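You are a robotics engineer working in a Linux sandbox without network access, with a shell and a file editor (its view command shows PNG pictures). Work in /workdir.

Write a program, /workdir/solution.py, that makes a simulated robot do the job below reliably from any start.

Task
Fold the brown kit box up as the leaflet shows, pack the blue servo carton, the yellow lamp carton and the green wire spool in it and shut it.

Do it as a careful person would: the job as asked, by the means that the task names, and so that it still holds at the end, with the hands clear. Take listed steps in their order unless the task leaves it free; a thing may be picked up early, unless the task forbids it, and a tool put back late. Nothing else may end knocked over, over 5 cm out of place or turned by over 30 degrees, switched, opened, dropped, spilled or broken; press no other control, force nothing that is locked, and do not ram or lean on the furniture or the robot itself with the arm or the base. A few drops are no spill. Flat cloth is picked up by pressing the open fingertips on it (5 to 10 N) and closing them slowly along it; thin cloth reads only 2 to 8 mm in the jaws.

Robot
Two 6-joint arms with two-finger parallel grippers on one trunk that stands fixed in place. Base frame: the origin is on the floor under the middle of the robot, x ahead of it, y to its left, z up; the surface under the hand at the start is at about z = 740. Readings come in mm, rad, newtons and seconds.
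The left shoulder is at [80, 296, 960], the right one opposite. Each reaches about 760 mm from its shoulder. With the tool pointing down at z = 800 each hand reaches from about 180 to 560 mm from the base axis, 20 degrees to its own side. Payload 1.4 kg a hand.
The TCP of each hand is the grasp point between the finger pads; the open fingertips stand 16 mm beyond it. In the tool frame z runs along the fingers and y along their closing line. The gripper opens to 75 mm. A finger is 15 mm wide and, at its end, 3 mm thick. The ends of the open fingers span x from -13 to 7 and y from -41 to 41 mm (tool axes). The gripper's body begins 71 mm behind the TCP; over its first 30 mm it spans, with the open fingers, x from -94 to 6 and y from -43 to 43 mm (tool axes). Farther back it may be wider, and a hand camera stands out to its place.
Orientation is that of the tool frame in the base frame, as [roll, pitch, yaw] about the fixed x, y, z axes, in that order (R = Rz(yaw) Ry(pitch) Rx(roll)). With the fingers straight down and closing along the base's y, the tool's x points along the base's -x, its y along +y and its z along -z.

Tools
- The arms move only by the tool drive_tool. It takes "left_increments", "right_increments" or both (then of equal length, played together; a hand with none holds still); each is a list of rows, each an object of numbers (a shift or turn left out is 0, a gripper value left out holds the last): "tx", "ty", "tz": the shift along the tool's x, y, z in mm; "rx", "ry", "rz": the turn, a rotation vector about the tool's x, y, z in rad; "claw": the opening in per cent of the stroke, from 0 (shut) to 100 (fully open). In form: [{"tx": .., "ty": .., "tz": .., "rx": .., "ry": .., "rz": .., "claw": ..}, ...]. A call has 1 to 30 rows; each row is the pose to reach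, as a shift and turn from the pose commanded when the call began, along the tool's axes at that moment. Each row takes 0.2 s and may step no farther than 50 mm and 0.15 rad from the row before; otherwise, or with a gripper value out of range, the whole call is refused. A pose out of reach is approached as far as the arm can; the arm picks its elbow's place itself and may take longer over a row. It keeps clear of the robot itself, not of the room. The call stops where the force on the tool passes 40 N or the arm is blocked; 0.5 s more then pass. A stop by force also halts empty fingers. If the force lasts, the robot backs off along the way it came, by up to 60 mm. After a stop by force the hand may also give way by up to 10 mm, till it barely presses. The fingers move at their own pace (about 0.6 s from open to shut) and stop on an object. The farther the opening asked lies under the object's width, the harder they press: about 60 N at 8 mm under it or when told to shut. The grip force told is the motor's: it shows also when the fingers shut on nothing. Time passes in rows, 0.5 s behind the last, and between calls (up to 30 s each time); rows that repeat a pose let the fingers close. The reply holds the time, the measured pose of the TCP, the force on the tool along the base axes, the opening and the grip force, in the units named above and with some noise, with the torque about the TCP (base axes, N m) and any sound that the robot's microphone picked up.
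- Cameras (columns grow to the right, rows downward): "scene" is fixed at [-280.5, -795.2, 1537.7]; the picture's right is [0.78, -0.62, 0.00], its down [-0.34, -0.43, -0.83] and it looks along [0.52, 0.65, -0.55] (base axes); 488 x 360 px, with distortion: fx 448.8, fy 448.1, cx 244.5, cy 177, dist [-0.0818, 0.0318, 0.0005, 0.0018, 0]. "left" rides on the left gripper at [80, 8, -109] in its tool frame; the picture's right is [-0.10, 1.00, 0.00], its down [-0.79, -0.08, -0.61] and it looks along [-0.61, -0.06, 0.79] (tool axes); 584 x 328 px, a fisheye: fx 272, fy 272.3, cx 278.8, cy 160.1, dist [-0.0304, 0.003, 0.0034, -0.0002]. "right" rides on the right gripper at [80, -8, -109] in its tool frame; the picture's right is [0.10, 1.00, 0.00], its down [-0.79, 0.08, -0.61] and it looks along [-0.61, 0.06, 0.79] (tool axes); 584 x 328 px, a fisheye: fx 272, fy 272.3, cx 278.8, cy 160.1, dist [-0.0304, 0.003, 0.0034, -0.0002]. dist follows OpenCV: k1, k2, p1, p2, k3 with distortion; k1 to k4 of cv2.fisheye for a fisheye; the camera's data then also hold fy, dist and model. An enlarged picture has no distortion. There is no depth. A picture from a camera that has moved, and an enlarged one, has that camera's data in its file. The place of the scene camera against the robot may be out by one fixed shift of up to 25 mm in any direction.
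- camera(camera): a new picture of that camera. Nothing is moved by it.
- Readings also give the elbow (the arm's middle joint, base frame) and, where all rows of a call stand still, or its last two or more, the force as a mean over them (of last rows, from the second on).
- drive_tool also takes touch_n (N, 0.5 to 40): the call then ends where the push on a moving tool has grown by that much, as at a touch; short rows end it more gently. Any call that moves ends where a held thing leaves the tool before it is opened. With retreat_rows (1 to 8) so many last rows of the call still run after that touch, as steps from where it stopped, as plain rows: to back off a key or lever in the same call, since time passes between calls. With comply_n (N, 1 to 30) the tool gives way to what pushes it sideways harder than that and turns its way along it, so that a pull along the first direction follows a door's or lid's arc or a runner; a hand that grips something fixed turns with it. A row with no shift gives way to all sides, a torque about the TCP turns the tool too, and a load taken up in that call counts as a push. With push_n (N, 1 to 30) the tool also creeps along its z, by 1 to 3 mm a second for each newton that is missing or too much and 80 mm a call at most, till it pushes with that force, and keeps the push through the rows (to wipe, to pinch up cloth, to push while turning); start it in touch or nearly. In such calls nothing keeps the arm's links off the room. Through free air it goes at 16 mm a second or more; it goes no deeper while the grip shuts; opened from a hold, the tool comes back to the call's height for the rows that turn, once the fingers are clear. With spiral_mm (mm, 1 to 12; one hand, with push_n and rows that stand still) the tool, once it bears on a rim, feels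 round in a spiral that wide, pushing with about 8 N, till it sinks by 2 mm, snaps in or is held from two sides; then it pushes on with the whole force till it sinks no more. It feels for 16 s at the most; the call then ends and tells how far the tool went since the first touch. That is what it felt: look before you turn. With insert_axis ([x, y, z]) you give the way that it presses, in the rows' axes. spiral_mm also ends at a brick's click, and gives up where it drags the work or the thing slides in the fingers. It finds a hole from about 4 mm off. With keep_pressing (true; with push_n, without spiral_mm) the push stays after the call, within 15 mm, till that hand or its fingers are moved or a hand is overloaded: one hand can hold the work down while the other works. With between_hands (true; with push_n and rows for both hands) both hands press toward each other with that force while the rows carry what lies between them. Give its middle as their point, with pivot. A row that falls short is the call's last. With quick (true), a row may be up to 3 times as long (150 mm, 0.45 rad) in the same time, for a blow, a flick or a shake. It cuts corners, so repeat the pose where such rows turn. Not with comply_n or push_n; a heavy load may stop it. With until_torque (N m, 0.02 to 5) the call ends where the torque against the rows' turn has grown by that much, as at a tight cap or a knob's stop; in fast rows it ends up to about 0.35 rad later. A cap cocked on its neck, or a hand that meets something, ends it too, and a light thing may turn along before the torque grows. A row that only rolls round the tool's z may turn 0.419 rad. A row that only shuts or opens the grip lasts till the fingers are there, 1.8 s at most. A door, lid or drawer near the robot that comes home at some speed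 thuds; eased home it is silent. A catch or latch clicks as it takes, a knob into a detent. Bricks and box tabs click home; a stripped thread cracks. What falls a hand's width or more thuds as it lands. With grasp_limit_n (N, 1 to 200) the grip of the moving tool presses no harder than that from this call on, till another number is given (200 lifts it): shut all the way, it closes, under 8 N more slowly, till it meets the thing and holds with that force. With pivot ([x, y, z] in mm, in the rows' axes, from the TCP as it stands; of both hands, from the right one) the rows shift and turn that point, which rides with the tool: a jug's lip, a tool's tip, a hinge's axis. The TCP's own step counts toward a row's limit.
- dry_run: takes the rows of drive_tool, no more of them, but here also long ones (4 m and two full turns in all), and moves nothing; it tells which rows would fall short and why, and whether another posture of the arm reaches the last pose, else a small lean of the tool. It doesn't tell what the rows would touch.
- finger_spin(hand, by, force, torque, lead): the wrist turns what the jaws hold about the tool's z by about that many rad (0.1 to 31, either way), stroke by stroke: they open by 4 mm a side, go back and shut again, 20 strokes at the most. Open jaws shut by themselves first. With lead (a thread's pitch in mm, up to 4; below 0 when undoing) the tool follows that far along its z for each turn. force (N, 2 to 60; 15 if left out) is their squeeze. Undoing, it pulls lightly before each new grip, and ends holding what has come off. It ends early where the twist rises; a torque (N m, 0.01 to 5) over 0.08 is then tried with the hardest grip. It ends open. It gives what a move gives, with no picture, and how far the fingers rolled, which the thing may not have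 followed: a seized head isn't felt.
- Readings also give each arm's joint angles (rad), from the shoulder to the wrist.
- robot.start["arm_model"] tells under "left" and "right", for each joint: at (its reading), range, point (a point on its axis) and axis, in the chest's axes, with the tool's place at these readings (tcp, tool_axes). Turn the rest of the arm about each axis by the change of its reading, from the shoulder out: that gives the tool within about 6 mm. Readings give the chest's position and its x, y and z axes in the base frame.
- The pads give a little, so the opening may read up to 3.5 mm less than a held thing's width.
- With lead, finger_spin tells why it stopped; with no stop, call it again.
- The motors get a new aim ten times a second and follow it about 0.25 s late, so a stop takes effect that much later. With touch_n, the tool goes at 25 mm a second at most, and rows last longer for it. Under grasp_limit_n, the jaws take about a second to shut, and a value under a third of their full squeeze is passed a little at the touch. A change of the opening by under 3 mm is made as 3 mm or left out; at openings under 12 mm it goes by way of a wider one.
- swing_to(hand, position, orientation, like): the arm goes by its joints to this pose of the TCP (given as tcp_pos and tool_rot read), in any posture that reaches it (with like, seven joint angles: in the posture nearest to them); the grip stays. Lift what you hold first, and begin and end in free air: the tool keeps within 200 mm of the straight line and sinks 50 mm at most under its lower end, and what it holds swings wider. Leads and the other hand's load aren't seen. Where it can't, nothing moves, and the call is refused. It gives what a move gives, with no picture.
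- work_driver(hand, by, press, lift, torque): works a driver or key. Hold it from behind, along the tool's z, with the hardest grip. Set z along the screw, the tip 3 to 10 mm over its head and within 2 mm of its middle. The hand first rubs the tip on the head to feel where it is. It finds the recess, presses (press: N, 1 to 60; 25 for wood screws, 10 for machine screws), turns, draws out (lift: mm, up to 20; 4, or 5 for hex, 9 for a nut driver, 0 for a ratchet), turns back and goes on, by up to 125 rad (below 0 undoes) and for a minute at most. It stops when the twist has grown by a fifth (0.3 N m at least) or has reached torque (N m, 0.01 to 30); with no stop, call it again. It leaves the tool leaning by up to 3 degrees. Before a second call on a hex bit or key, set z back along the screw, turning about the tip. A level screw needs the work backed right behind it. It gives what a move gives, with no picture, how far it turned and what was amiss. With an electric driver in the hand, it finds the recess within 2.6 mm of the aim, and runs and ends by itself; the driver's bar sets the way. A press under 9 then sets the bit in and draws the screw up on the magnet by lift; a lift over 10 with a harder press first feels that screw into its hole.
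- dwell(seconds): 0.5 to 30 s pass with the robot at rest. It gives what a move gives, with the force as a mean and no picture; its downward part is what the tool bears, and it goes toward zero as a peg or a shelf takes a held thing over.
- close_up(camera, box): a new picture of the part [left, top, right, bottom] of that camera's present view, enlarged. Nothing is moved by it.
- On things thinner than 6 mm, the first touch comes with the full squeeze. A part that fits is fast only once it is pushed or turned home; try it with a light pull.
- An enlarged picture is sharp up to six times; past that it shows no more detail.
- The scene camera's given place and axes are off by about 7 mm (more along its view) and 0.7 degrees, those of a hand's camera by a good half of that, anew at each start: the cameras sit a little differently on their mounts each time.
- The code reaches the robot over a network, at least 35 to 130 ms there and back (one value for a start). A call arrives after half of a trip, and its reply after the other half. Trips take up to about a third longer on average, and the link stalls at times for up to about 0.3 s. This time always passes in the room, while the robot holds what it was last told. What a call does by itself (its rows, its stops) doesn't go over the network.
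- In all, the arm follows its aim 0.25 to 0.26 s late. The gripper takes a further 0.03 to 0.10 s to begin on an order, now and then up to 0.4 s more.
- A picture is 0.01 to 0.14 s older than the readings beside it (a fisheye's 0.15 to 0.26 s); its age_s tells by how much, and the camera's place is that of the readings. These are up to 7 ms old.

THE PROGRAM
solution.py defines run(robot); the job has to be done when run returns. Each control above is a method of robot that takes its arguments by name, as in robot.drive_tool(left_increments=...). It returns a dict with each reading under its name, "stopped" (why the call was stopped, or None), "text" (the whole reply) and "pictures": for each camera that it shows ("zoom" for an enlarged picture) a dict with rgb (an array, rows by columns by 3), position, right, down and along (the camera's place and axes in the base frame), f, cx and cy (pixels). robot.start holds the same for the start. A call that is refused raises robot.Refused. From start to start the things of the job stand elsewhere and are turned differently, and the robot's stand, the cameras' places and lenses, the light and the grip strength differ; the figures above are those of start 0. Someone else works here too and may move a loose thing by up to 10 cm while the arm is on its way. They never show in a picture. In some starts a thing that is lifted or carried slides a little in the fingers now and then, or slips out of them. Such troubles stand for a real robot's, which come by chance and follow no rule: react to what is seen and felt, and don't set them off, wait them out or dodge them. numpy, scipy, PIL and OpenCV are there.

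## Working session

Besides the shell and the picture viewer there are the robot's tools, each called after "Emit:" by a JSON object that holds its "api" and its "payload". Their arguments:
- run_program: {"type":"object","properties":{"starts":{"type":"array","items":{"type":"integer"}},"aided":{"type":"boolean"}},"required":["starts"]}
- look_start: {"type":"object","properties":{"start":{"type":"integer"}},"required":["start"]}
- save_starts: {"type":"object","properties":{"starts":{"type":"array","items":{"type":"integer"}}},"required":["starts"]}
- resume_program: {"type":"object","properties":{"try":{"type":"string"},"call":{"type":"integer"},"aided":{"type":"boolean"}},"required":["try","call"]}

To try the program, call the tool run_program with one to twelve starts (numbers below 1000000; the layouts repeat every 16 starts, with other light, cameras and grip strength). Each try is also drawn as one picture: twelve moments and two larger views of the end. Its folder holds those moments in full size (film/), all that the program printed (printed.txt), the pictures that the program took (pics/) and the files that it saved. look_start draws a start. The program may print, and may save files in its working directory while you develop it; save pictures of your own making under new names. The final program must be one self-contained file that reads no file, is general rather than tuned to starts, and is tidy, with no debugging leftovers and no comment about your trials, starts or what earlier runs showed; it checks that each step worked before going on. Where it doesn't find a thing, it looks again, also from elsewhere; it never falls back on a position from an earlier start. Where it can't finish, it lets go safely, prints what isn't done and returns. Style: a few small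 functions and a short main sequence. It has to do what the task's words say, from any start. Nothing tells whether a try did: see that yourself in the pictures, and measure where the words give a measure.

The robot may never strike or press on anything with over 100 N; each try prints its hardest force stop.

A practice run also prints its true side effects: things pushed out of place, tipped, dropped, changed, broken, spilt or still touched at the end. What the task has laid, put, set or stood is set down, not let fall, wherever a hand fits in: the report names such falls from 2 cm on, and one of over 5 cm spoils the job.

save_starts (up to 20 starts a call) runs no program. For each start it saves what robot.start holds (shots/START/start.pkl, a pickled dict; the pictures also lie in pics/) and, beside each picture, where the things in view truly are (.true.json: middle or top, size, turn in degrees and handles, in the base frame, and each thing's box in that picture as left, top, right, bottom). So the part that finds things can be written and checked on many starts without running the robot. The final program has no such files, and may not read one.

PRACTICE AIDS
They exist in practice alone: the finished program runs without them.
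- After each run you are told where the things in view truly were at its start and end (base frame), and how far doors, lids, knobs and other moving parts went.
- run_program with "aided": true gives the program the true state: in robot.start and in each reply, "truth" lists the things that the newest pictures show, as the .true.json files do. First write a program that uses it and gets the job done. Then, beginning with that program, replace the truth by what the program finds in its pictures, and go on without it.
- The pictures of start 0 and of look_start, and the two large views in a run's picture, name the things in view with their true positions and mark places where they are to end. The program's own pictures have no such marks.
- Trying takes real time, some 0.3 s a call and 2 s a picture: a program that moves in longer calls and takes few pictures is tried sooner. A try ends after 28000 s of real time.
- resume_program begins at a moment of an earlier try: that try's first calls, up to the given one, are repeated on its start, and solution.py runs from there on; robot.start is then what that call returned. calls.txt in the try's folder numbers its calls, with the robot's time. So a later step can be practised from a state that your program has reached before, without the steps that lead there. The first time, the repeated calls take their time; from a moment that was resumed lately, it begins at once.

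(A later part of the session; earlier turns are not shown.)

```bash
cd /workdir/dev; cat p6_fold.py
```

```text
# ---------------------------------------------------------------- sharing out the work and placing the box for it

DOWN = rot(Y, 180)
TIP = np.array([-1.0, 0.0, TIP_Z])
HOLD = -17.0 * Z
SIDES, RAISED = ("right side", "left side"), 21
EARS = ("left back ear", "right front ear", "right back ear", "left front ear")
STATIONS = {"right side": (410, -60, 155), "left side": (380, -60, 150), "left back ear": (400, -60, 148), "right front ear": (400, -60, 148),
            "right back ear": (400, -40, 210), "left front ear": (400, -40, 210), "inner wall": (400, -40, 180), "back wall": (400, -10, 180),
            "right lid wing": (425, 30, 52), "left lid wing": (425, -30, 128), "lid flap": (420, -30, 108), "lid": (410, -20, 175)}


class Plan(NamedTuple):
    """Which hand does a piece of work, by which of its paths, and by which path the other hand holds the box."""
    merit: float = -np.inf
    hand: Hand = None
    path: int = 0
    hold: int = 0


def leanings(tilts):
    """Turns of the tool in which the fingers lean from straight down in all directions."""
    tilt, heading, roll = grid(tilts, np.arange(0, 360, 30), np.arange(0, 360, 30))
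    keep = (tilt > 0) | (heading == 0)
    return (rot(rot(Z, heading) @ X, tilt) @ rot(Z, roll) @ DOWN)[keep]


def holding(rig, low=(-60, -55), high=(60, 55)):
    """The work of a hand that holds the base down somewhere in this part of it."""
    spots = np.c_[rig.random.uniform(low, high, (2000, 2)), np.full(2000, CARD)]
    holds = frame(spots, rig.random.choice(leanings((0, 10, 20, 29)), len(spots))) @ frame(-TIP)

    def stages_for(box):
        return [Stage(box, box.pose @ frame(70 * Z) @ holds), Stage(box, box.pose @ frame(2 * Z) @ holds, 0, HOLD)]

    return Work(stages_for, ["base", "table"], 2 + 2 * holds[:, 2, 2] + rig.random.uniform(0, 0.2, len(spots)))


def pair_up(hand, stages, paths, ease, cost, hold, best):
    """The best plan so far, or a better one in which a hand takes one of these paths while the other holds the box."""
    holds = hold.stages_for(stages[0].box)
    holds[1] = holds[1]._replace(box=stages[-2].box)
    helps, steady = hand.other.shortlist(holds, hold.touched, hold.cost, margin=12)
    theirs = np.concatenate([hand.other.chain.balls(stage.pose[helps], stage.width) for stage in holds[1::3]], 1)
    for n, own in list(zip(paths, ease))[::1 + len(paths) // 40]:
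        if not len(helps) or own - cost[n] < best.merit + 0.05:
            break
        balls = np.array([hand.chain.balls(stage.pose[n], stage.width) for stage in stages])
        joint = np.minimum(np.minimum(steady, own), (gap(balls[:, None], theirs).min(0) - 20) / 25)
        merit = np.where(joint > 0, joint - (1 - steady) / 4 - hold.cost[helps] - cost[n], -np.inf)
        best = Plan(merit.max(), hand, n, helps[merit.argmax()]) if merit.max() > best.merit else best
    return best


def share_out(rig, stages, work, hold=None, least=-np.inf):
    """The best plan for a piece of work, with more than the least merit; it is 1 where all is easy. With none, it names no hand."""
    best = Plan(least)
    for hand in rig.hands:
        paths, ease = hand.shortlist(stages, work.touched, work.cost, best.merit)
        if len(paths):
            best = pair_up(hand, stages, paths, ease, work.cost, hold, best) if hold else Plan(ease[0] - work.cost[paths[0]], hand, paths[0])
    return best


def place_of(box):
    return np.r_[box.pose[:2, 3], (yaw_of(box.pose) + 90) % 360 - 90]


def room_at(rig, places):
    """How far the box would be from other things and from tipping off the table at these places (x, y, yaw), and how far it would hang over."""
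    box, poses = rig.box.at(np.eye(4)), level(*np.moveaxis(places, -1, 0), TABLE_Z)
    frames = np.array([*box.frames.values()])[EDGE_PANEL[::4]]
    rim = (frames[:, :3, :3] @ EDGE_POINT[::4, :, None])[..., 0] + frames[:, :3, 3]
    points = apply(poses, rim)
    free = distances([block for name, block in rig.things.items() if name not in ("table", *rig.packed)], points).min((-1, -2))
    return np.minimum(free, rig.inland(apply(poses, (-40 * Y, 60 * Y))).min(-1) - 25), (-rig.inland(points[..., rim[:, 2] < 8, :])).max(-1).clip(0)


def length_of(way):
    return norm(np.diff(way, axis=0) * (1, 1, 2), axis=1).sum() + 100 * len(way)


def way_to(rig, ways, place):
    """The shortest way on which the box can slide to a place without meeting anything, by branching off one of these; else None."""
    nearest = sorted(ways, key=lambda way: norm(np.subtract(way[-1], place) * (1, 1, 3)))[:4]
    trunks = sorted({way[:count + 1] for way in nearest for count in range(len(way))})
    room = room_at(rig, np.linspace([way[-1] for way in trunks], place, 22))[0]
    return min(((*way, tuple(place)) for way, free in zip(trunks, room.T) if free.min() > min(12, free[0] - 1)), key=length_of, default=None)


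def open_ways(rig):
    """Ways on which the box can slide about the table, each as the places (x, y, yaw) that it passes."""
    start = place_of(rig.box)
    stops = np.vstack([rig.random.normal(start, (25, 50, 15), (60, 3)), rig.random.uniform((280, -400, -70), (490, 400, 250), (1500, 3))])
    stops, ways = sorted(stops[room_at(rig, stops)[0] > 14][:170], key=lambda stop: length_of([start, stop])), [(tuple(start),)]
    for _ in range(3):
        reached = {way[-1] for way in ways}
        for stop in (stop for stop in stops if tuple(stop) not in reached):
            ways += filter(None, [way_to(rig, ways, stop)])
    return ways


def better_way(rig, work, hold, station, merit):
    """The way to a place near the station where a piece of work has more than this merit; None if there is none."""
    offsets = rig.random.normal(0, (45, 70, 20), (900, 3)) * np.linspace(0, 2, 900)[:, None]
    free, overhang = room_at(rig, station + offsets)
    cost = norm(offsets / (250, 350, 130), axis=1) + overhang / 800 + (50 - free).clip(0) / 120
    stages, ways, best = work.stages_for(rig.box), open_ways(rig), None
    for judged, n in enumerate([n for n in np.argsort(cost) if free[n] > 14][:200]):
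        pose, way = level(*(station + offsets[n]), TABLE_Z), way_to(rig, ways, station + offsets[n])
        moved = [stage._replace(box=stage.box.at(pose), pose=pose @ inv(rig.box.pose) @ stage.pose) for stage in stages]
        plan = share_out(rig, moved, work, hold, merit + (len(way) - 2) / 8) if way else Plan()
        if plan.hand:
            best, merit = way, plan.merit - (len(way) - 2) / 8 + 0.1
        if best and merit > 0.5 - judged / 80:
            break
    return best


def arrange(rig, work, hold, panel):
    """Plan a piece of work on a panel. Where the box stands badly for it, it is slid toward the panel's station first;
    failing that, items are put aside, and then the station's mirror image is tried."""
    x, y, yaw = STATIONS[" ".join({"left": "right", "right": "left"}.get(word, word) for word in panel.split())]
    stations = sorted(np.array([STATIONS[panel], (x, -y, 180 - yaw)]), key=lambda station: abs(station[2] - place_of(rig.box)[2]))
    slid, moved = 0 if max(rig.box.angles[name] for name in SIDES) > 45 else 3, []
    while stations:
        plan = share_out(rig, work.stages_for(rig.box), work, hold)
        poor = plan.merit < (-0.3 if not slid else -9)
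        way = better_way(rig, work, hold, stations[0], max(plan.merit + 0.3, -1.5 - len(moved) / 3)) if poor and slid < 3 else None
        print('  plan', where(rig.box.pose), round(plan.merit, 2), plan.hand and plan.hand.side, 'way', way and np.round(way[1:]).tolist())
        if way:
            slid += 1
            all(slide(rig, place) for place in way[1:])
        elif plan.hand:
            return plan
        elif not clear_round(rig, stations[0], moved):
            stations.pop(0)
    raise Trouble("the work is out of reach")


def take_place(rig, work, plan):
    """The hand goes to its first stage and looks; gives its path as the box then stands."""
    first = work.path(rig.box, plan.path)[0]
    plan.hand.travel(first.pose, first.width)
    confirm(plan.hand)
    return work.path(rig.box, plan.path)


def take_over(rig, work, plan):
    """One hand works alone; gives that hand and its path."""
    plan.hand.other.park()
    return plan.hand, take_place(rig, work, plan)


def take_places(rig, work, hold, panel):
    """One hand holds the box down and the other goes to its first stage; gives that hand, its path and the rest of the holder's."""
    plan = arrange(rig, work, hold, panel)
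    hand, helper = plan.hand, plan.hand.other
    if gap(hand.balls(), helper.balls(np.array([stage.pose for stage in hold.path(rig.box, plan.hold)[:2]]))).min() < 40:
        hand.park()
    above, on, *rest = take_place(rig, hold, Plan(0, helper, plan.hold))
    helper.drive(helper.plan(above.pose) + helper.plan(frame(12 * Z) @ on.pose) + helper.plan(frame(-2 * Z) @ on.pose, step=8)
                 + helper.plan(helper.goal, force=HOLD, point=TIP))
    if apply(helper.pose(), TIP)[2] > apply(on.pose, TIP)[2] + 5:
        raise Trouble("the holding hand came down on something")
    print('  hold', helper.side, apply(inv(rig.box.pose) @ helper.pose(), (6, 0, TIP_Z)), (inv(rig.box.pose) @ helper.pose())[:3, 2].round(2).tolist())
    first, *stages = take_place(rig, work, plan)
    hand.move(first.pose)
    print('  work', hand.side, (inv(rig.box.pose) @ stages[0].pose)[:3, [0, 2, 3]].T.round(2).tolist())
    return hand, stages, rest


def leave(hand, *poses):
    """Take the working hand away by these poses, then the holding one."""
    helper = hand.other
    hand.drive([row for pose in poses for row in hand.plan(pose)], others=helper.plan(helper.goal, force=HOLD, point=TIP))
    helper.move(helper.goal, frame(70 * Z) @ helper.goal)


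# ---------------------------------------------------------------- moves of one hand

def set_of(peak):
    """The angle that a crease springs back to."""
    return 0.6 * np.maximum(peak - 13, 0)


def low_corner(turns):
    """The tool's x of the fingertips' lower corner."""
    return -1 - 7 * np.sign(turns[..., 2, 0].round(3))


def pry(rig, name):
    """One finger holds the card down, the other takes a flap's edge, and the hand tilts."""
    print('PRY', name)
    tabs = name == "inner wall"
    edge = apply(inv(Box(rig.box.pose).frame(name)) @ rig.box.frame(name), (BOUNDS[name][1][0] - 3 * tabs, 0, -CARD / 2))
    back, press, flat = min(70.5 - edge[0], 32), -19 * Z, edge[2] < 1.5
    wide, narrow = 75, edge[0] + back
    along, lean, side, tilt = grid(np.linspace(-1, 1, 7) * (20 if tabs else 58), np.arange(-36, 37, 6), (1, -1), (42, 35, 28, 21))
    turns = rot(X, lean) @ rot(Z, 90 * side) @ DOWN

    def tips(width):
        return np.c_[low_corner(turns), side * (width / 2 + 1.5), 0 * side + TIP_Z]

    def poses(box, width, slope, height=0):
        inner = frame((-back, 0, CARD / 2 + height) + np.multiply.outer(along, Y), rot(-Y, slope) @ turns)
        return Box(box.pose).frame(name) @ inner @ frame(-tips(width))

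    def stages_for(box):
        return [Stage(box, poses(box, wide, -2, max(edge[2], 0) + 45), wide), Stage(box, poses(box, wide, -2), wide, press),
                Stage(box.folded({name: 60}), poses(box, narrow, tilt), wide)]

    lying = ["table", name, *(panel for panel in PANELS if rig.box.frame(panel)[2, 2] > 0.7)]
    work = Work(stages_for, lying, abs(lean) / 70 + abs(along) / 400 + (42 - tilt) / 50)
    plan = arrange(rig, work, None, name if name in SIDES else "inner wall")
    hand, (above, on, _) = take_over(rig, work, plan)
    box, n, grip = rig.box, plan.path, 12 if flat else 8
    tip = tips(narrow)[n]
    between = tip * (1, 0.5 if flat else 0.8, 1)
    print('  along', along[n], 'lean', lean[n], 'side', side[n], 'tilt', tilt[n])
    rows = hand.plan(above.pose) + hand.plan(frame(8 * Z) @ on.pose) + hand.plan(on.pose, step=8)
    rows += hand.plan(on.pose, force=press, point=between) + hand.plan(poses(box, narrow, -2)[n], narrow, press, between)
    if hand.drive(rows + hand.plan(hand.goal, 0, press, between)[-1:] * 2, grip):
        trace(hand, 'squeezed')
        hand.move(poses(box, narrow - 4, tilt)[n], force=press, point=tip, step=35, grip=grip)
        trace(hand, 'tilted')
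    rows = hand.plan(hand.goal @ frame((tips(narrow - 4) - tips(wide))[n]), wide, press / 4, tip)
    hand.drive(rows + hand.plan(poses(box, wide, tilt / 2, 25)[n]) + hand.plan(poses(box, wide, -2, 75)[n], step=30))
    crease = "wall top" if tabs else name
    review(hand, {crease: box.angles[crease] + 9})


def finger_points(opening):
    """Points on the fingers' outer edges, in the tool frame."""
    z = np.arange(TIP_Z, -45, -3)
    x, y = np.interp(z, *FINGER_SLOPE) + 1.8 * (z > 15), 0.95 + np.interp(z, *FINGER_THICKNESS)
    return np.vstack([np.c_[a + 0 * z, s * (b + opening / 2), z] for a, b in ((FINGER_EDGE_X, y), (x, y / 2 + 1.5)) for s in (1, -1)])


def carrying(rig, name, peak=0, shift=np.zeros(3)):
    """The work of pinching a side and turning it to a peak angle, or of sliding the box by it by a shift (x, y, yaw)."""
    (low, high), random, rest, count = BOUNDS[name], rig.random, rig.box.angles[name], 4000
    tips = random.uniform((8, low[1] + 10, 0), (high[0] - 10, high[1] - 10, 0), (count, 3))
    least, most = (87, 89) if rig.locked else (min(rest, 89), min(rest + 48, 91))
    lean, hold = random.uniform((-60, least), (60, most), (count, 2)).T
    grips = frame(tips, rot(Z, lean) @ rot(Y, -90) @ rot(Z, random.choice((90, 270), count))) @ frame(-TIP)
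    short = np.radians(hold - rest)
    around = frame(np.c_[high[0] * (np.cos(short) - 1), 0 * short, np.minimum(10 - high[0] * np.sin(short), 0)]) @ grips
    keep = apply(rig.box.frame(name, hold) @ around, finger_points(44))[..., 2].min(1) > TABLE_Z + 0.5
    hold, grips, around = hold[keep], grips[keep], around[keep]

    def stages_for(box):
        states = [box.at(level(*(place_of(box) + share * shift), TABLE_Z)) for share in np.linspace(0, 1, 4)]
        held = [(state, np.maximum(hold, peak * share)) for state, share in zip(states, (0, 0.7, 0.85, 1))] + [(states[-1], hold)]
        first, last, left = box.frame(name, hold), states[-1].frame(name, hold), states[-1].folded({name: hold.mean()})
        ways = [(frame(up * Z), frame(back * X)) for up, back in ((40, 28), (0, 28), (0, 0))]
        return [*(Stage(box, up @ first @ back @ around, 44) for up, back in ways),
                *(Stage(state.folded({name: angle.mean()}), state.frame(name, angle) @ grips, CARD) for state, angle in held),
                *(Stage(left, up @ last @ back @ grips, 36) for up, back in ways[::-1])]

    cost = abs(lean) / 150 + tips[:, 0] / 200 + (tips[:, 0] - 29).clip(0) / 10
    return Work(stages_for, [name, "table"], cost[keep] + (hold - rest) / 100)


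def carry(rig, name, work, plan, rest):
    """Do a work of carrying, after which the side should rest at this angle."""
    hand, (above, near, around, *held, opened, clear, away) = take_over(rig, work, plan)
    hand.move(above.pose, near.pose, around.pose)
    hand.drive(linger(hand.plan(around.pose, 20), 1) + hand.plan(held[0].pose, 0, step=12) + hand.plan(held[0].pose, 0)[-1:] * 3)
    trace(hand, f'pinched {name} {apply(inv(truth(rig).frame(name)) @ held[0].pose, TIP)} {(inv(rig.box.pose) @ held[0].pose)[:3, 2].round(2).tolist()}')
    done = hand.move(*(stage.pose for stage in held), force=-3 * Z)
    trace(hand, 'carried')
    if not done:
        rig.doubt[name] = UNSEEN
        raise Trouble("the box cannot be carried by its side")
    hand.drive(linger(hand.plan(opened.pose, opened.width), 2) + hand.plan(clear.pose) + hand.plan(away.pose))
    rig.box = away.box.folded(rig.locked)
    review(hand, {} if rig.locked else {name: rest})


def slide(rig, place):
    """Take the box by a raised side and slide it to a place, in as many goes as that needs; False if no hand can."""
    for _ in range(6):
        way = place - place_of(rig.box)
        for share in np.array([1, 0.5, 0.3]) / np.ceil(abs(way[2]) / 70 + 0.01):
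            works = [(name, carrying(rig, name, shift=share * way)) for name in SIDES if rig.box.angles[name] > 45]
            plan, name, work = max(((share_out(rig, work.stages_for(rig.box), work), name, work) for name, work in works), key=lambda option: option[0].merit)
            if plan.merit > 0:
                break
        if not plan.hand:
            return False
        print('SLIDE', (share * way).round(), name, plan.hand.side, round(plan.merit, 2))
        carry(rig, name, work, plan, rig.box.angles[name])
        if share > 0.9 or norm((place - place_of(rig.box)) * (1, 1, 2)) < 14:
            break
    return True


def turn_up(rig, name):
    """Pinch a side that has been pried up and turn it past upright."""
    print('TURN', name)
    work = carrying(rig, name, 115)
    carry(rig, name, work, arrange(rig, work, None, name), 53)


def ease_of_turning(rig, name):
    """The merit of turning a side up where the box stands, once it has been pried."""
    pried = copy(rig)
    pried.box = rig.box if rig.box.angles[name] > RAISED else rig.box.folded({name: 30})
    work = carrying(pried, name, 115)
    return share_out(rig, work.stages_for(pried.box), work).merit


# ---------------------------------------------------------------- moves of two hands

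FRONT = ("front wall", "wall top", "inner wall")
LOCKED = dict.fromkeys((*FRONT, *SIDES, "right front ear", "left front ear"), 89.5)
SPRUNG = [{**dict.fromkeys(LOCKED, 86), **dict(zip(FRONT, angles))} for angles in ((52, 45, 62), (52, 48, 35), (52, 48, 8), (15, 42, 15))]


def from_above(stages):
    """The stages, led by two in which the hand comes down to the first."""
    box, poses, width, _ = stages[0]
    return [Stage(box, frame(height * Z) @ poses, width) for height in (55, 10)] + stages


def bend(hand, stages, most, hold=HOLD, share=0.7, slack=np.inf):
    """Follow the stages against the card's spring, adding force up to the most where the hand falls short; False if it gets stuck.

    The other hand presses down and holds against the push."""
    helper, extra = hand.other, np.zeros(3)
    anchor = apply(helper.pose(), TIP)
    for _, pose, width, force in stages:
        for _ in range(2):
            rows = hand.plan(frame((apply(helper.pose(), TIP) - anchor) * (1, 1, 0)) @ pose, width, force + extra, TIP, step=15)
            against = helper.plan(helper.goal, force=hold - (force + extra) * (share, share, 0), point=TIP)
            if not hand.drive(rows, others=against) and "held thing" not in (hand.rig.reply["stopped"] or ""):
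                return False
            lag = apply(hand.goal, TIP) - apply(hand.pose(), TIP)
            trace(hand, f'{force @ rig_axes(hand)} {extra @ rig_axes(hand)} lag{lag @ rig_axes(hand)} {(apply(helper.pose(), TIP) - anchor) @ rig_axes(hand)}')
            extra = extra + 0.5 * hand.shortfall(TIP)
            extra *= min(1, most / (norm(extra) + 1e-9))
            if norm(lag) < 6 or norm(extra) > 0.99 * most:
                break
        if hand.opening() > width + 4.5:
            hand.drive(linger(hand.plan(hand.goal, width, force + extra, TIP), 3))
        if norm(lag) > slack or hand.opening() > width + 4.5:
            return False
    return True


def touching(box, name, spots, turns):
    """Poses with these turns in which the shut fingers, their tip led toward spots (x, y, 0) of a panel, first touch its outer face.

    Also gives by how much their shaft, 10 mm or more above the tip, meets the panel before the tip does."""
    panel, (low, high) = box.frame(name), BOUNDS[name]
    fingers = (finger_points(0) - TIP) @ np.swapaxes(turns, -1, -2)
    local = spots[:, None] + fingers @ panel[:3, :3]
    depth = np.where(((local[..., :2] > low[:2] - 4) & (local[..., :2] < high[:2] + 4)).all(-1), local[..., 2], -50)
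    back = depth.max(-1).clip(0)
    poses = frame(apply(panel, spots - np.multiply.outer(back + CARD / 2, Z)), turns) @ frame(-TIP)
    return poses, np.where(fingers[..., 2] > 10, depth, -50).max(-1) - np.where(fingers[..., 2] < 5, depth, -50).max(-1)


def push(rig, name, peak, touch, spring, cost):
    """Push a panel round to a peak angle with the shut fingers, hold it there and let it come back.

    The touch gives the fingers' poses for a state of the box, the spring the card's force for an angle and a strain."""
    rest = rig.box.angles[name]

    def stages_for(box):
        angles = (rest - 20, *np.linspace(rest + 20, peak - 12, int((peak - rest) / 25)), peak)
        return from_above([Stage(box.folded({name: max(angle, rest)}), touch(box.folded({name: angle})), 0,
                                 box.frame(name, angle)[:3, 2] * spring(angle, max(angle - max(rest, set_of(angle)), 0))) for angle in angles])

    hand, stages, _ = take_places(rig, Work(stages_for, [name, PANELS[name][0]], cost - cost.min()), holding(rig), name)
    back = [pose for box, pose, *_ in stages[1:] if box.angles[name] > 50][::-1] if bend(hand, stages, 3) else [hand.goal]
    rig.ask("dwell", seconds=6 if peak > 120 else 0.5)
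    trace(hand, 'held')
    leave(hand, *back, frame(60 * Z) @ back[-1])
    ears = {ear: -35 for ear in EARS if PANELS[ear][0] == name and rig.box.angles[ear] < 20}
    review(hand, {**{side: 88 for side in SIDES if side == PANELS[name][0]}, name: 90, **ears})


def push_side(rig, name, peak):
    print('PUSH', name, peak)
    turns, inward = leanings((0, 10, 20, 30)), Box(np.eye(4)).frame(name, 90)[:3, 2]
    push(rig, name, peak, lambda box: touching(box, name, np.tile(36 * X, (len(turns), 1)), box.pose[:3, :3] @ turns)[0],
         lambda angle, strain: 0.1 * strain + 0.78 * max(angle - 136, 0), 2 * norm(turns[:, :, 2] - unit(inward - 2.5 * Z), axis=1))


def push_ear(rig, name):
    """The hand turns along with the ear, so that the fingers touch it with their tip alone."""
    print('PUSH', name)
    turns, (far, height, follow) = rig.random.choice(leanings((0, 10, 20, 30)), 9000), rig.random.uniform((40, -6, 0), (46, 8, 0.9), (9000, 3)).T
    spots = np.c_[far, height * np.sign(rig.box.frame(name)[2, 1]), 0 * far]

    def touch(box):
        return touching(box, name, spots, rot(-box.frame(name)[:3, 1], follow * (box.angles[name] - 80)) @ box.pose[:3, :3] @ turns)

    cost, side = (height + 6) / 100 + follow / 5, [rig.box.blocks()[PANELS[name][0]]]
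    for angle in np.linspace(rig.box.angles[name], 160, 6):
        poses, overhang = touch(rig.box.folded({name: angle}))
        cost += (overhang + 1).clip(0) / 14 + (4 - distances(side, apply(poses, finger_points(0))).min((1, 2))).clip(0) / 5
    turns, spots, follow, cost = (each[np.argsort(cost)[:2000]] for each in (turns, spots, follow, cost))
    push(rig, name, 162, lambda box: touch(box)[0], lambda angle, strain: 0.03 * strain, cost)


def twist(rig, name, peak):
    """Pinch a wing or the flap, turn it round its crease to a peak angle, and hold it there."""
    print('TWIST', name, peak)
    (low, high), random = BOUNDS[name], rig.random
    tips, lean = random.uniform((12, low[1], 0), (high[0], high[1], 0), (9000, 3)), random.uniform(-125, 125, 9000)
    grips = frame(tips, rot(Z, lean) @ rot(Y, -90) @ rot(Z, random.choice((90, 270), 9000))) @ frame(-TIP)
    outline = OUTLINES[name][:, :2].astype(np.float32)
    inside = np.array([[cv2.pointPolygonTest(outline, p[:2], True) for p in apply(grip, (TIP, TIP - 14 * Z, TIP - 42 * Z))] for grip in grips])
    grips = grips[(inside[:, 0] > 10) & (inside[:, 1] > 5) & (inside[:, 2] < 0) & (grips[:, :3, 2] @ rig.box.frame(name)[2, :3] < 0.3)]
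    fingers = apply(inv(rig.box.frame("lid")) @ rig.box.frame(name, peak) @ grips, finger_points(CARD))
    cramped = (CARD / 2 + 3 - np.where(fingers[..., 0] < BOUNDS["lid"][1][0], fingers[..., 2], 50).min(1)).clip(0)
    last, planned = max(set_of(peak) + 7, rig.box.angles[name]), min(peak, 138)

    def stages_for(box):
        rest = box.angles[name]
        steps = [(rest, 50, 45), (rest, 0, 45), *((a, 0, 0) for a in np.linspace(rest, planned, 5)), (last, 0, 25), (last, 55, 25)]
        return [Stage(box.folded({name: angle}), box.frame(name, angle) @ grips @ frame(-back * Z), width) for angle, back, width in steps]

    flap = ["lid flap"] * bool(rig.box.angles["lid flap"] < 40)
    work = Work(stages_for, [name, "back wall", "lid", *flap], cramped / 4)
    hand, (around, pinched, *_, opened, away), _ = take_places(rig, work, holding(rig, (-50, -55), (50, 10)), name)
    grip = inv(pinched.box.frame(name)) @ pinched.pose
    hand.drive(hand.plan(around.pose) + hand.plan(pinched.pose, 15) + hand.plan(pinched.pose, 0)[-1:] * 3)
    trace(hand, f'pinched {apply(grip, TIP)} {grip[:3, 2]} {apply(inv(truth(rig).frame(name)) @ hand.pose(), TIP)}')
    hand.move(*(rig.box.frame(name, angle) @ grip for angle in np.linspace(rig.box.angles[name], peak, 8)))
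    rig.ask("dwell", seconds=6 if peak > 130 else 0.5)
    trace(hand, 'held')
    hand.move(*(rig.box.frame(name, angle) @ grip for angle in np.linspace(peak, last, 4)))
    hand.drive(linger(hand.plan(opened.pose, opened.width), 2))
    leave(hand, away.pose)
    review(hand, {**dict.fromkeys(flap, 5), "lid": rig.box.angles["lid"], name: last})


# Creases of the front wall, the wall top and the inner wall; where the leading fingertip is, from the front wall's crease
# toward the lid and upward; the fingers' tilt and opening; the push toward the lid and upward.
RAISE = (((0, 26, 2), (-112, 7), 42, 0, (0, 0)), ((0, 26, 2), (-84, 8), 42, 0, (0, 0)),
         ((2, 50, 6), (-58, 9), 42, 0, (1, 0.5)), ((20, 42, 6), (-51, 27), 46, 0, (2, 1.2)),
         ((38, 42, 6), (-39, 43), 50, 0, (2.4, 1.4)), ((54, 44, 7), (-24, 55), 54, 46, (2.8, 0.8)),
         ((66, 48, 8), (-8, 63), 55, 46, (2.5, -0.5)), ((76, 52, 9), (7, 67), 54, 44, (2.5, -2)),
         ((83, 54, 9), (19, 69), 52, 42, (3.5, -3)), ((90, 54, 9), (25, 67), 50, 41, (5, -4)), ((90, 54, 9), (26, 65), 48, 40, (4, -6)))
WRAP = (((89, 64, 14), (29, 59), 42, 39, (2.5, -7)), ((89, 92, 17), (30, 46), 31, 38, (1.5, -8)),
        ((89, 98, 26), (33, 36), 17, 37, (0, -9)), ((89, 98, 36), (33, 29), 8, 36, (-1, -9)),
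        ((89, 98, 48), (30, 23), 3, 32, (0, -9)), ((89, 95, 64), (23, 17), 0, 25, (0, -9)),
        ((90, 82, 83), (16, 14), 0, 17, (0, -6)), ((90, 80, 100), (3, 12), 0, 0, (0, -3)))


def squeeze(hand, pose):
    """Pinch the inner wall to the front wall, then ease the grip while pressing down, till the tabs click."""
    for lower in range(4):
        hand.drive(linger(hand.plan(frame(-lower * Z) @ pose, 0), 8))
        trace(hand, f'squeezed')
        if hand.opening() < 11:
            break
        hand.drive(linger(hand.plan(frame(-(lower + 1) * Z) @ pose, hand.opening() + 12), 3))
    for grip, down in ((13, 18), (10, 20), (8, 18), (6, 12)):
        if not hand.rig.clicks:
            hand.drive(linger(hand.plan(pose, 0, -down * Z, TIP), 10), grip)
            trace(hand, f'eased {grip}')


def roll_front(rig):
    """Push the front wall up, roll its top over the ears and squeeze the inner wall down till its tabs click."""
    print('ROLL')
    along, lean, side = grid((-15, 0, 15), np.arange(-32, 33, 4), (1, -1))

    def stages_for(box):
        stages = []
        for angles, (y, z), tilt, width, force in RAISE + WRAP:
            turns = rot(X, tilt) @ rot(Y, lean) @ rot(Z, 90 + 90 * side) @ DOWN
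            tips = np.c_[low_corner(turns), -side * (width / 2 + 3 * (sum(angles) < 170)), 0 * side + TIP_Z]
            poses = box.pose @ frame((0, y - 81.5, z) + np.multiply.outer(along, X), turns) @ frame(-tips)
            stages.append(Stage(box.folded(dict(zip(FRONT, angles))), poses, width, box.pose[:3, :3] @ (0, *force)))
        return from_above(stages)

    work = Work(stages_for, ["table", *FRONT, "right front ear", "left front ear"], abs(lean) / 30 + abs(along) / 100)
    hand, stages, _ = take_places(rig, work, holding(rig), "inner wall")
    if bend(hand, stages[:len(RAISE) + 2], 6, slack=22) and bend(hand, stages[len(RAISE) + 2:-1], 9):
        squeeze(hand, stages[-1].pose)
    hand.drive(linger(hand.plan(hand.goal, max(hand.opening() + 8, 30)), 2))
    leave(hand, frame(90 * Z) @ hand.goal)
    rig.locked, rig.box = {}, rig.box.folded(SPRUNG[1])
    if tell_apart(hand, LOCKED, *SPRUNG) is LOCKED:
        rig.locked = LOCKED
    else:
        rig.clicks = 0
    review(hand, {name: rig.box.angles[name] for name in SIDES})


def seat_front(rig):
    """Press on the wall top, so that the tabs go all the way home."""
    print('SEAT')
    turns = leanings((0, 10))
    spots = np.c_[rig.random.uniform(-30, 30, len(turns)), np.tile((-77.5, 51), (len(turns), 1))]

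    def stages_for(box):
        return from_above([Stage(box, box.pose @ frame(spots, turns) @ frame(-TIP), 0, -20 * Z)])

    work = Work(stages_for, FRONT, 3 * (1 + turns[:, 2, 2]) + abs(turns[:, 1, 1]))
    hand, (above, near, on) = take_over(rig, work, arrange(rig, work, None, "inner wall"))
    hand.move(above.pose, near.pose)
    hand.drive(hand.plan(on.pose, step=8) + linger(hand.plan(frame(-2 * Z) @ on.pose, force=on.force, point=TIP), 5))
    trace(hand, 'seated')
    hand.move(on.pose, above.pose)
    review(hand, {name: rig.box.angles[name] for name in EARS if "back" in name})
```

```bash
cd /workdir/dev; cat p7_lid.py p9_main.py x_common.py x24.py; cat mk.sh
```

```text
# ---------------------------------------------------------------- the lid

BACK, WINGS = ("back wall", "lid", "lid flap"), ("right lid wing", "left lid wing")
SHUT, STUCK, AJAR = (dict(zip(BACK, angles)) for angles in ((90, 90, 90), (87, 80, 88), (50, 45, 55)))


def raise_lid(rig):
    """Slip the shut fingers under the flap and push the lid and the back wall up."""
    print('RAISE LID')
    along, tilt, lean, side = grid((-30, 0, 30), (46, 52, 58), np.arange(-40, 41, 5), (1, -1))
    turns = rot(X, -tilt) @ rot(Y, lean) @ rot(Z, 90 + 90 * side) @ DOWN
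    tips = np.c_[low_corner(turns), 0 * side, 0 * side + TIP_Z]

    def stages_for(box):
        stages, sag = [], [min(box.angles[name], 0) for name in BACK[:2]]
        for wall, lid, spot, under, force in ((*sag, 212, -10, 0), (*sag, 184, -7.5, 0), (5, 3, 172, 2, 0.3), (10, 14, 160, 4, 0.5), (12, 30, 135, 4, 0.7),
                                              (12, 43, 90, 4, 0.7), (12, 52, 45, 4, 0.7), (14, 52, 8, 4, 1), (32, 40, 6, 4, 3), (52, 34, 6, 4, 4),
                                              (72, 32, 6, 4, 4.5), (91, 32, 6, 4, 6)):
            bent = box.folded({"back wall": wall, "lid": lid})
            tip = apply(inv(box.pose) @ bent.frame("lid"), (spot, 0, -under))
            poses = box.pose @ frame(tip + np.multiply.outer(along, X), turns) @ frame(-tips)
            stages.append(Stage(bent, poses, 0, force * bent.frame("lid", lid * (spot > 20))[:3, 2]))
        return from_above(stages)

    work = Work(stages_for, ["table", *BACK], abs(lean) / 80 + abs(along) / 150 + abs(tilt - 55) / 40)
    hand, stages, _ = take_places(rig, work, holding(rig, (-50, -55), (50, 0)), "back wall")
    bend(hand, stages, 3)
    rig.ask("dwell", seconds=6)
    trace(hand, 'held')
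    leave(hand, frame(rig.box.pose[:3, :3] @ (0, 130, 10)) @ hand.goal)
    review(hand, {"back wall": 40, "lid": 23, **{name: 88 for name in EARS if "back" in name}})


def lowering():
    """The work of the hand behind the lid: one finger pushes it over near its hinge, the other comes to rest on the back wall."""
    along, lean, side = grid((-30, 0, 30), np.arange(-30, 31, 5), (1, -1))

    def stages_for(box):
        wall, lid, stages = max(box.angles["back wall"], 38), max(box.angles["lid"], 23), []
        for angles, off, tilt, width, force in (((wall, lid), 45, 58, 10, 0), ((wall, lid), 12, 58, 10, 0), ((wall / 2 + 45, lid * 0.75 + 13), 0, 55, 20, 1.5),
                                                ((90, lid / 2 + 26), 0, 50, 36, 3.5), ((90, lid / 4 + 41), 0, 47, 38, 4.5),
                                                ((90, 52), 0, 45, 38, 5), ((90, 62), 0, 45, 38, 5.5)):
            bent = box.folded({"back wall": angles[0], "lid": max(angles[1], lid)})
            turns = rot(X, -tilt) @ rot(Y, lean) @ rot(Z, 90 + 90 * side) @ DOWN
            tips = np.c_[low_corner(turns), side * (width / 2 + 1.5), 0 * side + TIP_Z]
            tip = apply(inv(box.pose) @ bent.frame("lid"), (30, 0, -CARD / 2)) + off * Y
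            poses = box.pose @ frame(tip + np.multiply.outer(along, X), turns) @ frame(-tips)
            stages.append(Stage(bent, poses, width, force * bent.frame("lid")[:3, 2]))
        return stages

    return Work(stages_for, BACK, abs(lean) / 60 + abs(along) / 150)


def tucking():
    """The work of the hand in front: it holds the front wall down, straddles the flap's crease, leads the flap in and presses the lid."""
    along, lean, side = grid((-30, 0, 30), np.arange(-35, 36, 5), (1, -1))

    def stages_for(box):
        flap = box.angles["lid flap"]

        def stage(state, tip, tilt, width, force=(0, 0, 0)):
            turns = rot(X, tilt) @ rot(Y, lean) @ rot(Z, 90 + 90 * side) @ DOWN
            tips = np.c_[low_corner(turns), -side * (width / 2 + 1), 0 * side + TIP_Z]
            return Stage(state, box.pose @ frame(np.add(tip, np.multiply.outer(along, X)), turns) @ frame(-tips), width, box.pose[:3, :3] @ force)

        def straddle(lid, angle, loose=0, tilt=None, down=1):
            bent = box.folded(dict(zip(BACK, (90, max(lid, min(box.angles["lid"], 77)), angle))))
            panels = [inv(box.pose) @ bent.frame(name) for name in BACK[1:]]
            top, front = apply(panels[0], (131, 0, -CARD / 2)), apply(panels[1], (24, 0, -CARD / 2))
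            _, y, z = top - front
            force = -0.11 * (angle - flap) * panels[0][:3, 0] * (tilt is None) - down * Z
            return stage(bent, top, np.degrees(np.arctan2(z, y)) if tilt is None else tilt, np.hypot(y, z) + loose, force)

        closing, tucked, shut = (box.folded(dict(zip(BACK, angles))) for angles in ((90, 50), (90, 80, 95), (90, 90, 90)))
        return [stage(box, (0, -78, 121), 30, 0), stage(closing, (0, -78, 53), 30, 0, HOLD), stage(closing, (0, -110, 75), 30, 0),
                stage(closing, (0, -100, 170), 15, 10), stage(closing, (0, -10, 175), 5, 46), straddle(52, flap, 4, 5, 0), straddle(62, flap, 2, 5),
                straddle(65, flap + 14), straddle(66, flap / 2 + 64), straddle(68, 116), straddle(73, 116), straddle(80, 112),
                stage(tucked, (0, -70, 112), 30, 36), stage(tucked, (0, -50, 95), 10, 0), stage(tucked, (0, -50, 70), 10, 0, -Z),
                stage(shut, (0, -50, 51), 10, 0, -1.5 * Z)]

    return Work(stages_for, [*FRONT, "lid", "lid flap"], abs(lean) / 70 + abs(along) / 150)


def shut_lid(rig):
    """Push the lid over till its wings are inside, tuck the flap in and press the lid home; False if the wings caught on the sides."""
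    print('SHUT')
    hand, stages, tuck = take_places(rig, lowering(), tucking(), "lid")
    helper, behind = hand.other, rig.box.pose[:3, :3] @ (0, -2, -5)
    bend(hand, stages, 3)
    helper.drive(helper.plan(helper.goal) + [row for stage in tuck[:2] for row in helper.plan(stage.pose, stage.width)])
    rig.box, rig.doubt["lid"] = rig.box.folded({"back wall": 89, "lid": 50}), UNSEEN
    observe(helper)
    entered, home = rig.box.angles["lid"] > 45, False
    if entered:
        helper.move(tuck[2].pose, width=tuck[2].width)
        if bend(helper, tuck[3:-4], 4, behind, 1, 16) and bend(helper, tuck[-4:], 6, behind, 1, 12):
            rig.ask("dwell", seconds=4)
            home = apply(helper.pose(), TIP)[2] < TABLE_Z + 59
        trace(helper, f'pressed {home}')
    hand.move(hand.goal, hand.goal @ frame(-60 * Z))
    helper.move(frame(10 * Z) @ helper.goal @ frame(-60 * Z), width=helper.width + 10)
    state = tell_apart(helper, SHUT if home else STUCK, AJAR)
    if state is SHUT:
        rig.locked = rig.locked | SHUT
    else:
        review(helper, state)
    return entered


# ---------------------------------------------------------------- the job

def recover(hand, closely):
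    """Both hands let go, and one looks at the box afresh; if wanted, also at each crease that is in doubt."""
    rig = hand.rig
    for each in rig.hands:
        each.let_go()
    rig.doubt = {name: max(doubt, 8 if abs(rig.box.angles[name]) > FLAT else 3) for name, doubt in rig.doubt.items()}
    inspect(hand, *(name for name in CREASES if closely and rig.doubt[name] > 10 and name not in rig.locked))


def until(rig, goal, done, move, tries):
    """Repeat a move till the goal is seen to be reached, and recover from the troubles on the way."""
    troubles, recovered = 0, 0
    while troubles < 5:
        try:
            if recovered < troubles:
                recover(rig.hands[troubles % 2], troubles == recovered + 1)
                recovered = troubles
            if done():
                return
            if not tries:
                break
            tries -= 1
            move()
        except (Trouble, rig.robot.Refused) as trouble:
            troubles += 1
            print('TROUBLE', trouble)
    raise Trouble(goal)


def fold(rig, name, least, move, *how, tries=5):
    """Repeat a move till a crease stays folded by the least angle."""
    until(rig, f"folding the {name}", lambda: rig.box.angles[name] >= least, lambda: move(rig, *how), tries)


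def folded(rig, names):
    return sum(rig.box.angles[name] for name in names)


def raise_side(rig, name, demands):
    """The next move for a side. Prying goes on till the pinch meets ever lower demands, the sooner if the box can be slid for it."""
    angle, movable = rig.box.angles[name], max(rig.box.angles[side] for side in SIDES) > 45
    if angle > 45:
        push_side(rig, name, 155)
    elif angle > RAISED and max(ease_of_turning(rig, name), (angle - 35) / 15 if movable else -9) > next(demands, -9):
        turn_up(rig, name)
    else:
        pry(rig, name)


def fold_sides(rig):
    """The side that is easier to get at comes first; should it fail, it is tried again after the other."""
    def ease(name):
        return ease_of_turning(rig, name) - 5 * (rig.inland(rig.box.frame(name)[:3, 3]) < 60)

    waiting = sorted(SIDES, key=ease, reverse=True)
    for _ in range(6):
        name = waiting.pop(0)
        try:
            fold(rig, name, 86, raise_side, name, iter((-0.3, -0.6, -1)), tries=11)
        except Trouble:
            waiting.append(name)
            recover(rig.hands[0], True)
        if not waiting:
            return mark(rig, 'sides')
    raise Trouble("raising the sides")


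def fold_ears(rig):
    """Fold the ears that can be got at."""
    for name in EARS:
        if "back" in name or rig.box.angles["front wall"] < 25:
            fold(rig, name, 85, push_ear, name)


def fold_front(rig):
    def attempt():
        fold_ears(rig)
        until(rig, "lifting the inner wall", lambda: folded(rig, FRONT) > 23, lambda: pry(rig, "inner wall"), 8)
        fold_ears(rig)
        for name in SIDES:
            fold(rig, name, 86, push_side, name, 95)
        mark(rig, 'pried')
        roll_front(rig)
        if rig.locked:
            seat_front(rig)

    until(rig, "locking the front wall", lambda: rig.locked and rig.clicks, attempt, 6)
    mark(rig, 'front')


def fold_lid(rig):
    def attempt():
        fold_ears(rig)
        until(rig, "lifting the lid flap", lambda: folded(rig, BACK) > 26, lambda: pry(rig, "lid flap"), 8)
        raise_lid(rig)

    until(rig, "raising the back wall", lambda: rig.box.angles["back wall"] > 31, attempt, 4)
    mark(rig, 'raised')
    for name in WINGS:
        fold(rig, name, 78, twist, name, 154)
    fold(rig, "lid flap", 45, twist, "lid flap", 108)
    mark(rig, 'wings')


def fill(rig):
    """The box is packed where it can be shut."""
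    work, hold = lowering(), tucking()
    until(rig, "placing the box", lambda: share_out(rig, work.stages_for(rig.box), work, hold).hand, lambda: arrange(rig, work, hold, "lid"), 3)
    for name in ITEMS:
        until(rig, f"packing the {name}", lambda: name in rig.packed, lambda: pack(rig, name), 12)
    mark(rig, 'packed')


def shut(rig):
    def attempt():
        if rig.box.angles["back wall"] < 25 or rig.box.angles["lid flap"] < 40:
            fold_lid(rig)
        if not shut_lid(rig):
            for name in WINGS:
                twist(rig, name, 158)

    until(rig, "shutting the lid", lambda: "lid" in rig.locked, attempt, 5)

import pickle, time, os
np.set_printoptions(precision=1,suppress=True,linewidth=200)
LOG=[]; TRUE={}; TRACE=[]
def truth(rig):
    r=rig.reply
    for t in r.get('truth',[]):
        n=t['name'][14:] or 'base'
        if t['name'].startswith('brown kit box') and n in PANELS:
            if 'moves' in t: TRUE[n]=t['now']
            if n=='base': TRUE['pose']=frame([t['centre'][0],t['centre'][1],740],rot(Z,t['yaw']))
        elif t['name'] in ITEMS and 'centre' in t: TRUE[t['name']]=(t['centre'],t['yaw'],t['tilt'])
    if 'pose' not in TRUE: return rig.box
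    b=Box(TRUE['pose'],{k:v for k,v in TRUE.items() if k in PANELS})
    pts=[(apply(inv(b.pose)@b.frame(n),(BOUNDS[n][0]+BOUNDS[n][1])/2),t['centre']) for t in r.get('truth',[]) for n in [t['name'][14:]] if t['name'].startswith('brown kit box') and n in ('lid','lid flap','inner wall','front wall','back wall') and 'centre' in t]
    num=den=0
    for p,c in pts:
        d=apply(inv(b.pose),c); num+=p[0]*d[1]-p[1]*d[0]; den+=p[:2]@p[:2]
    b.pose=b.pose@frame(rotation=rot(Z,np.degrees(num/(den+100**2))))
    return b
SHORT={''.join(w[0] for w in k.split()):k for k in PANELS}
def show(b): return ' '.join(f'{s}{b.angles[k]:.0f}' for s,k in SHORT.items() if abs(b.angles[k])>2.5)
def where(T): return '(%.0f,%.0f,%.0f)'%(*T[:2,3],yaw_of(T)%360)
def rig_axes(h): return h.rig.box.pose[:3,:3]
def differ(a,b,least=2.5): return ' '.join(f'{s}{a.angles[k]:.0f}' for s,k in SHORT.items() if abs(a.angles[k]-b.angles[k])>least)
def trace(h,tag):
    r=h.rig.reply
    if 'truth' in r: print('     .',tag,f"w{h.opening():.0f}"*(h.opening()>1),(r['stopped'] or '')[:30],differ(truth(h.rig),h.rig.box))
def log_view(hand,view,fit):
    rig=hand.rig; t=truth(rig); pic=dict(view.picture); pic['rgb']=cv2.imencode('.jpg',pic['rgb'],[1,97])[1]
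    LOG.append(dict(side=hand.side,pic=pic,pose=hand.pose(),reading=hand.reading(),mount=hand.mount,grey=hand.grey,true=(t.pose,t.angles),prior=(rig.box.pose,rig.box.angles),doubt=dict(rig.doubt),clock=rig.reply['clock'],
        fit=fit and (fit.box.pose,fit.box.angles,fit.camera),balls=[h.chain.balls(h.pose(),h.opening()) for h in rig.hands]))
    bad=fit and fit.misses>1.5*fit.matches+4
    if fit: print(f'    see{len(LOG)-1} {hand.side[0]} t{rig.reply["clock"]:.0f} {sum(fit.matches)}/{sum(fit.misses)}',where(fit.box.pose),differ(fit.box,rig.box),'| true',where(t.pose),differ(t,fit.box,3.5),'| amiss'*any(bad),*[s for s,b in zip(SHORT,bad) if b])
    else: print(f'    see{len(LOG)-1} nothing')
def save_state(rig,name='state.pkl'):
    d={k:v for k,v in rig.__dict__.items() if k not in('robot','hands','box','reply')}; d['things']={k:tuple(v) for k,v in rig.things.items()}
    pickle.dump(([{k:v for k,v in h.__dict__.items() if k not in('rig','chain','nominal')} for h in rig.hands],(rig.box.pose,rig.box.angles),[h.chain.__dict__ for h in rig.hands],d,TRUE),open(name,'wb'))
def mark(rig,tag):
    rig.ask('dwell',seconds=.55); save_state(rig,tag+'.pkl'); print('MARK',tag,round(rig.reply['clock'],1),where(rig.box.pose),show(rig.box))
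def load_state(robot,path):
    ds,B,cs,d,T=pickle.load(open('/workdir/runs/'+path,'rb')); rig=Rig.__new__(Rig); rig.robot=robot; rig.hands=[]
    rig.reply=robot.dwell(seconds=.5)
    for e,c in zip(ds,cs):
        h=Hand.__new__(Hand); h.__dict__.update(e); h.rig=rig; h.chain=Chain.__new__(Chain); h.chain.__dict__.update(c); h.nominal=copy(h.chain); h.nominal.offsets=np.zeros(6); h.nominal.stand=np.eye(4); rig.hands.append(h)
    rig.locked={}; rig.__dict__.update(d); rig.packed=d['packed'] if isinstance(d.get('packed'),dict) else {n:inv(B[0])@d['things'][n][0] for n in d.get('packed',())}; TRUE.update(T); rig.box=Box(*B); rig.things={k:Block(v[0],np.array(v[1]),np.array(v[2])) for k,v in rig.things.items()}
    RIG[:]=[rig]; return rig
RIG=[]
def new_rig(robot):
    RIG[:]=[Rig(robot)]; return RIG[0]
def run(robot):
    try: main(Spy(robot))
    except Trouble as e: print('TROUBLE',e)
    finally:
        pickle.dump(LOG,open('log.pkl','wb'))
        if RIG: mark(RIG[0],'end')
class Spy:
    """prints what the robot says beyond its readings"""
    def __init__(s,robot): s.r=robot; s.start=robot.start; s.Refused=robot.Refused
    def __getattr__(s,name):
        f=getattr(s.r,name)
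        def g(**k):
            r=f(**k)
            if name in('drive_tool','swing_to'):
                odd=[l for l in r['text'].split('\n') if l.strip() and not l.startswith(('clock','left_','right_','chest','truth','stops so far')) and 'joints allow' not in l]
                if odd: print('  SAYS',r['clock'],' | '.join(odd)[:200])
            return r
        return g
_out=open('dev.txt','w',buffering=1) if '/workdir/dev' not in os.getcwd() else None
_print=print
def print(*a,**k): _print(*a,**k,file=_out)
def resumed(robot,runs='07*'):
    """the state at the mark whose time is that of robot.start"""
    import glob,re
    now=robot.start['clock']; p0=robot.start['left_tcp_pos']
    hits=[(abs(float(l.split()[2])-now),f,l) for f in glob.glob(f'/workdir/runs/{runs}/dev.txt') for l in open(f) if l.startswith('MARK')]
    _,f,l=min(hits); tag=l.split()[1]; run=f.split('/')[-2]; print('resumed',run,l.strip())
    rig=load_state(robot,f'{run}/{tag}.pkl')
    if [m for m in open(f) if m.startswith('MARK '+tag)][-1]!=l:
        x,y,a=eval(l.split()[3]); rig.box=Box(level(x,y,a,TABLE_Z),{SHORT[k]:float(v) for k,v in re.findall(r' ([a-z]+)(-?\d+)',l.split(')')[1])}); rig.locked={}; rig.clicks=0; TRUE.clear()
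        rig.doubt=dict.fromkeys(CREASES,3.)
        for h in rig.hands:
            h.command,h.load,h.unsure=h.reading(),np.zeros(6),True; h.goal,h.width=h.pose(),h.opening(); h.swing(h.goal)
    return rig
def variant():
    return int(open('/workdir/dev/counter').read())
def main(robot):
    rig=new_rig(robot); survey(rig); print('edge',where(rig.edge)); mark(rig,'surveyed')
    for step in (fold_sides,fold_front,fold_lid,fill,shut): step(rig)
    for hand in rig.hands: hand.park()
    print('DONE',show(truth(rig)))
#!/bin/sh
cd /workdir/dev; cat p1_geom.py p2_cam.py p3_box.py p4_hand.py p5_see.py p5_survey.py p6_fold.py p7_lid.py p8_pack.py p9_main.py > lib2.py; cat lib2.py x_common.py $1 > ../solution.py; python3 -m py_compile ../solution.py
```

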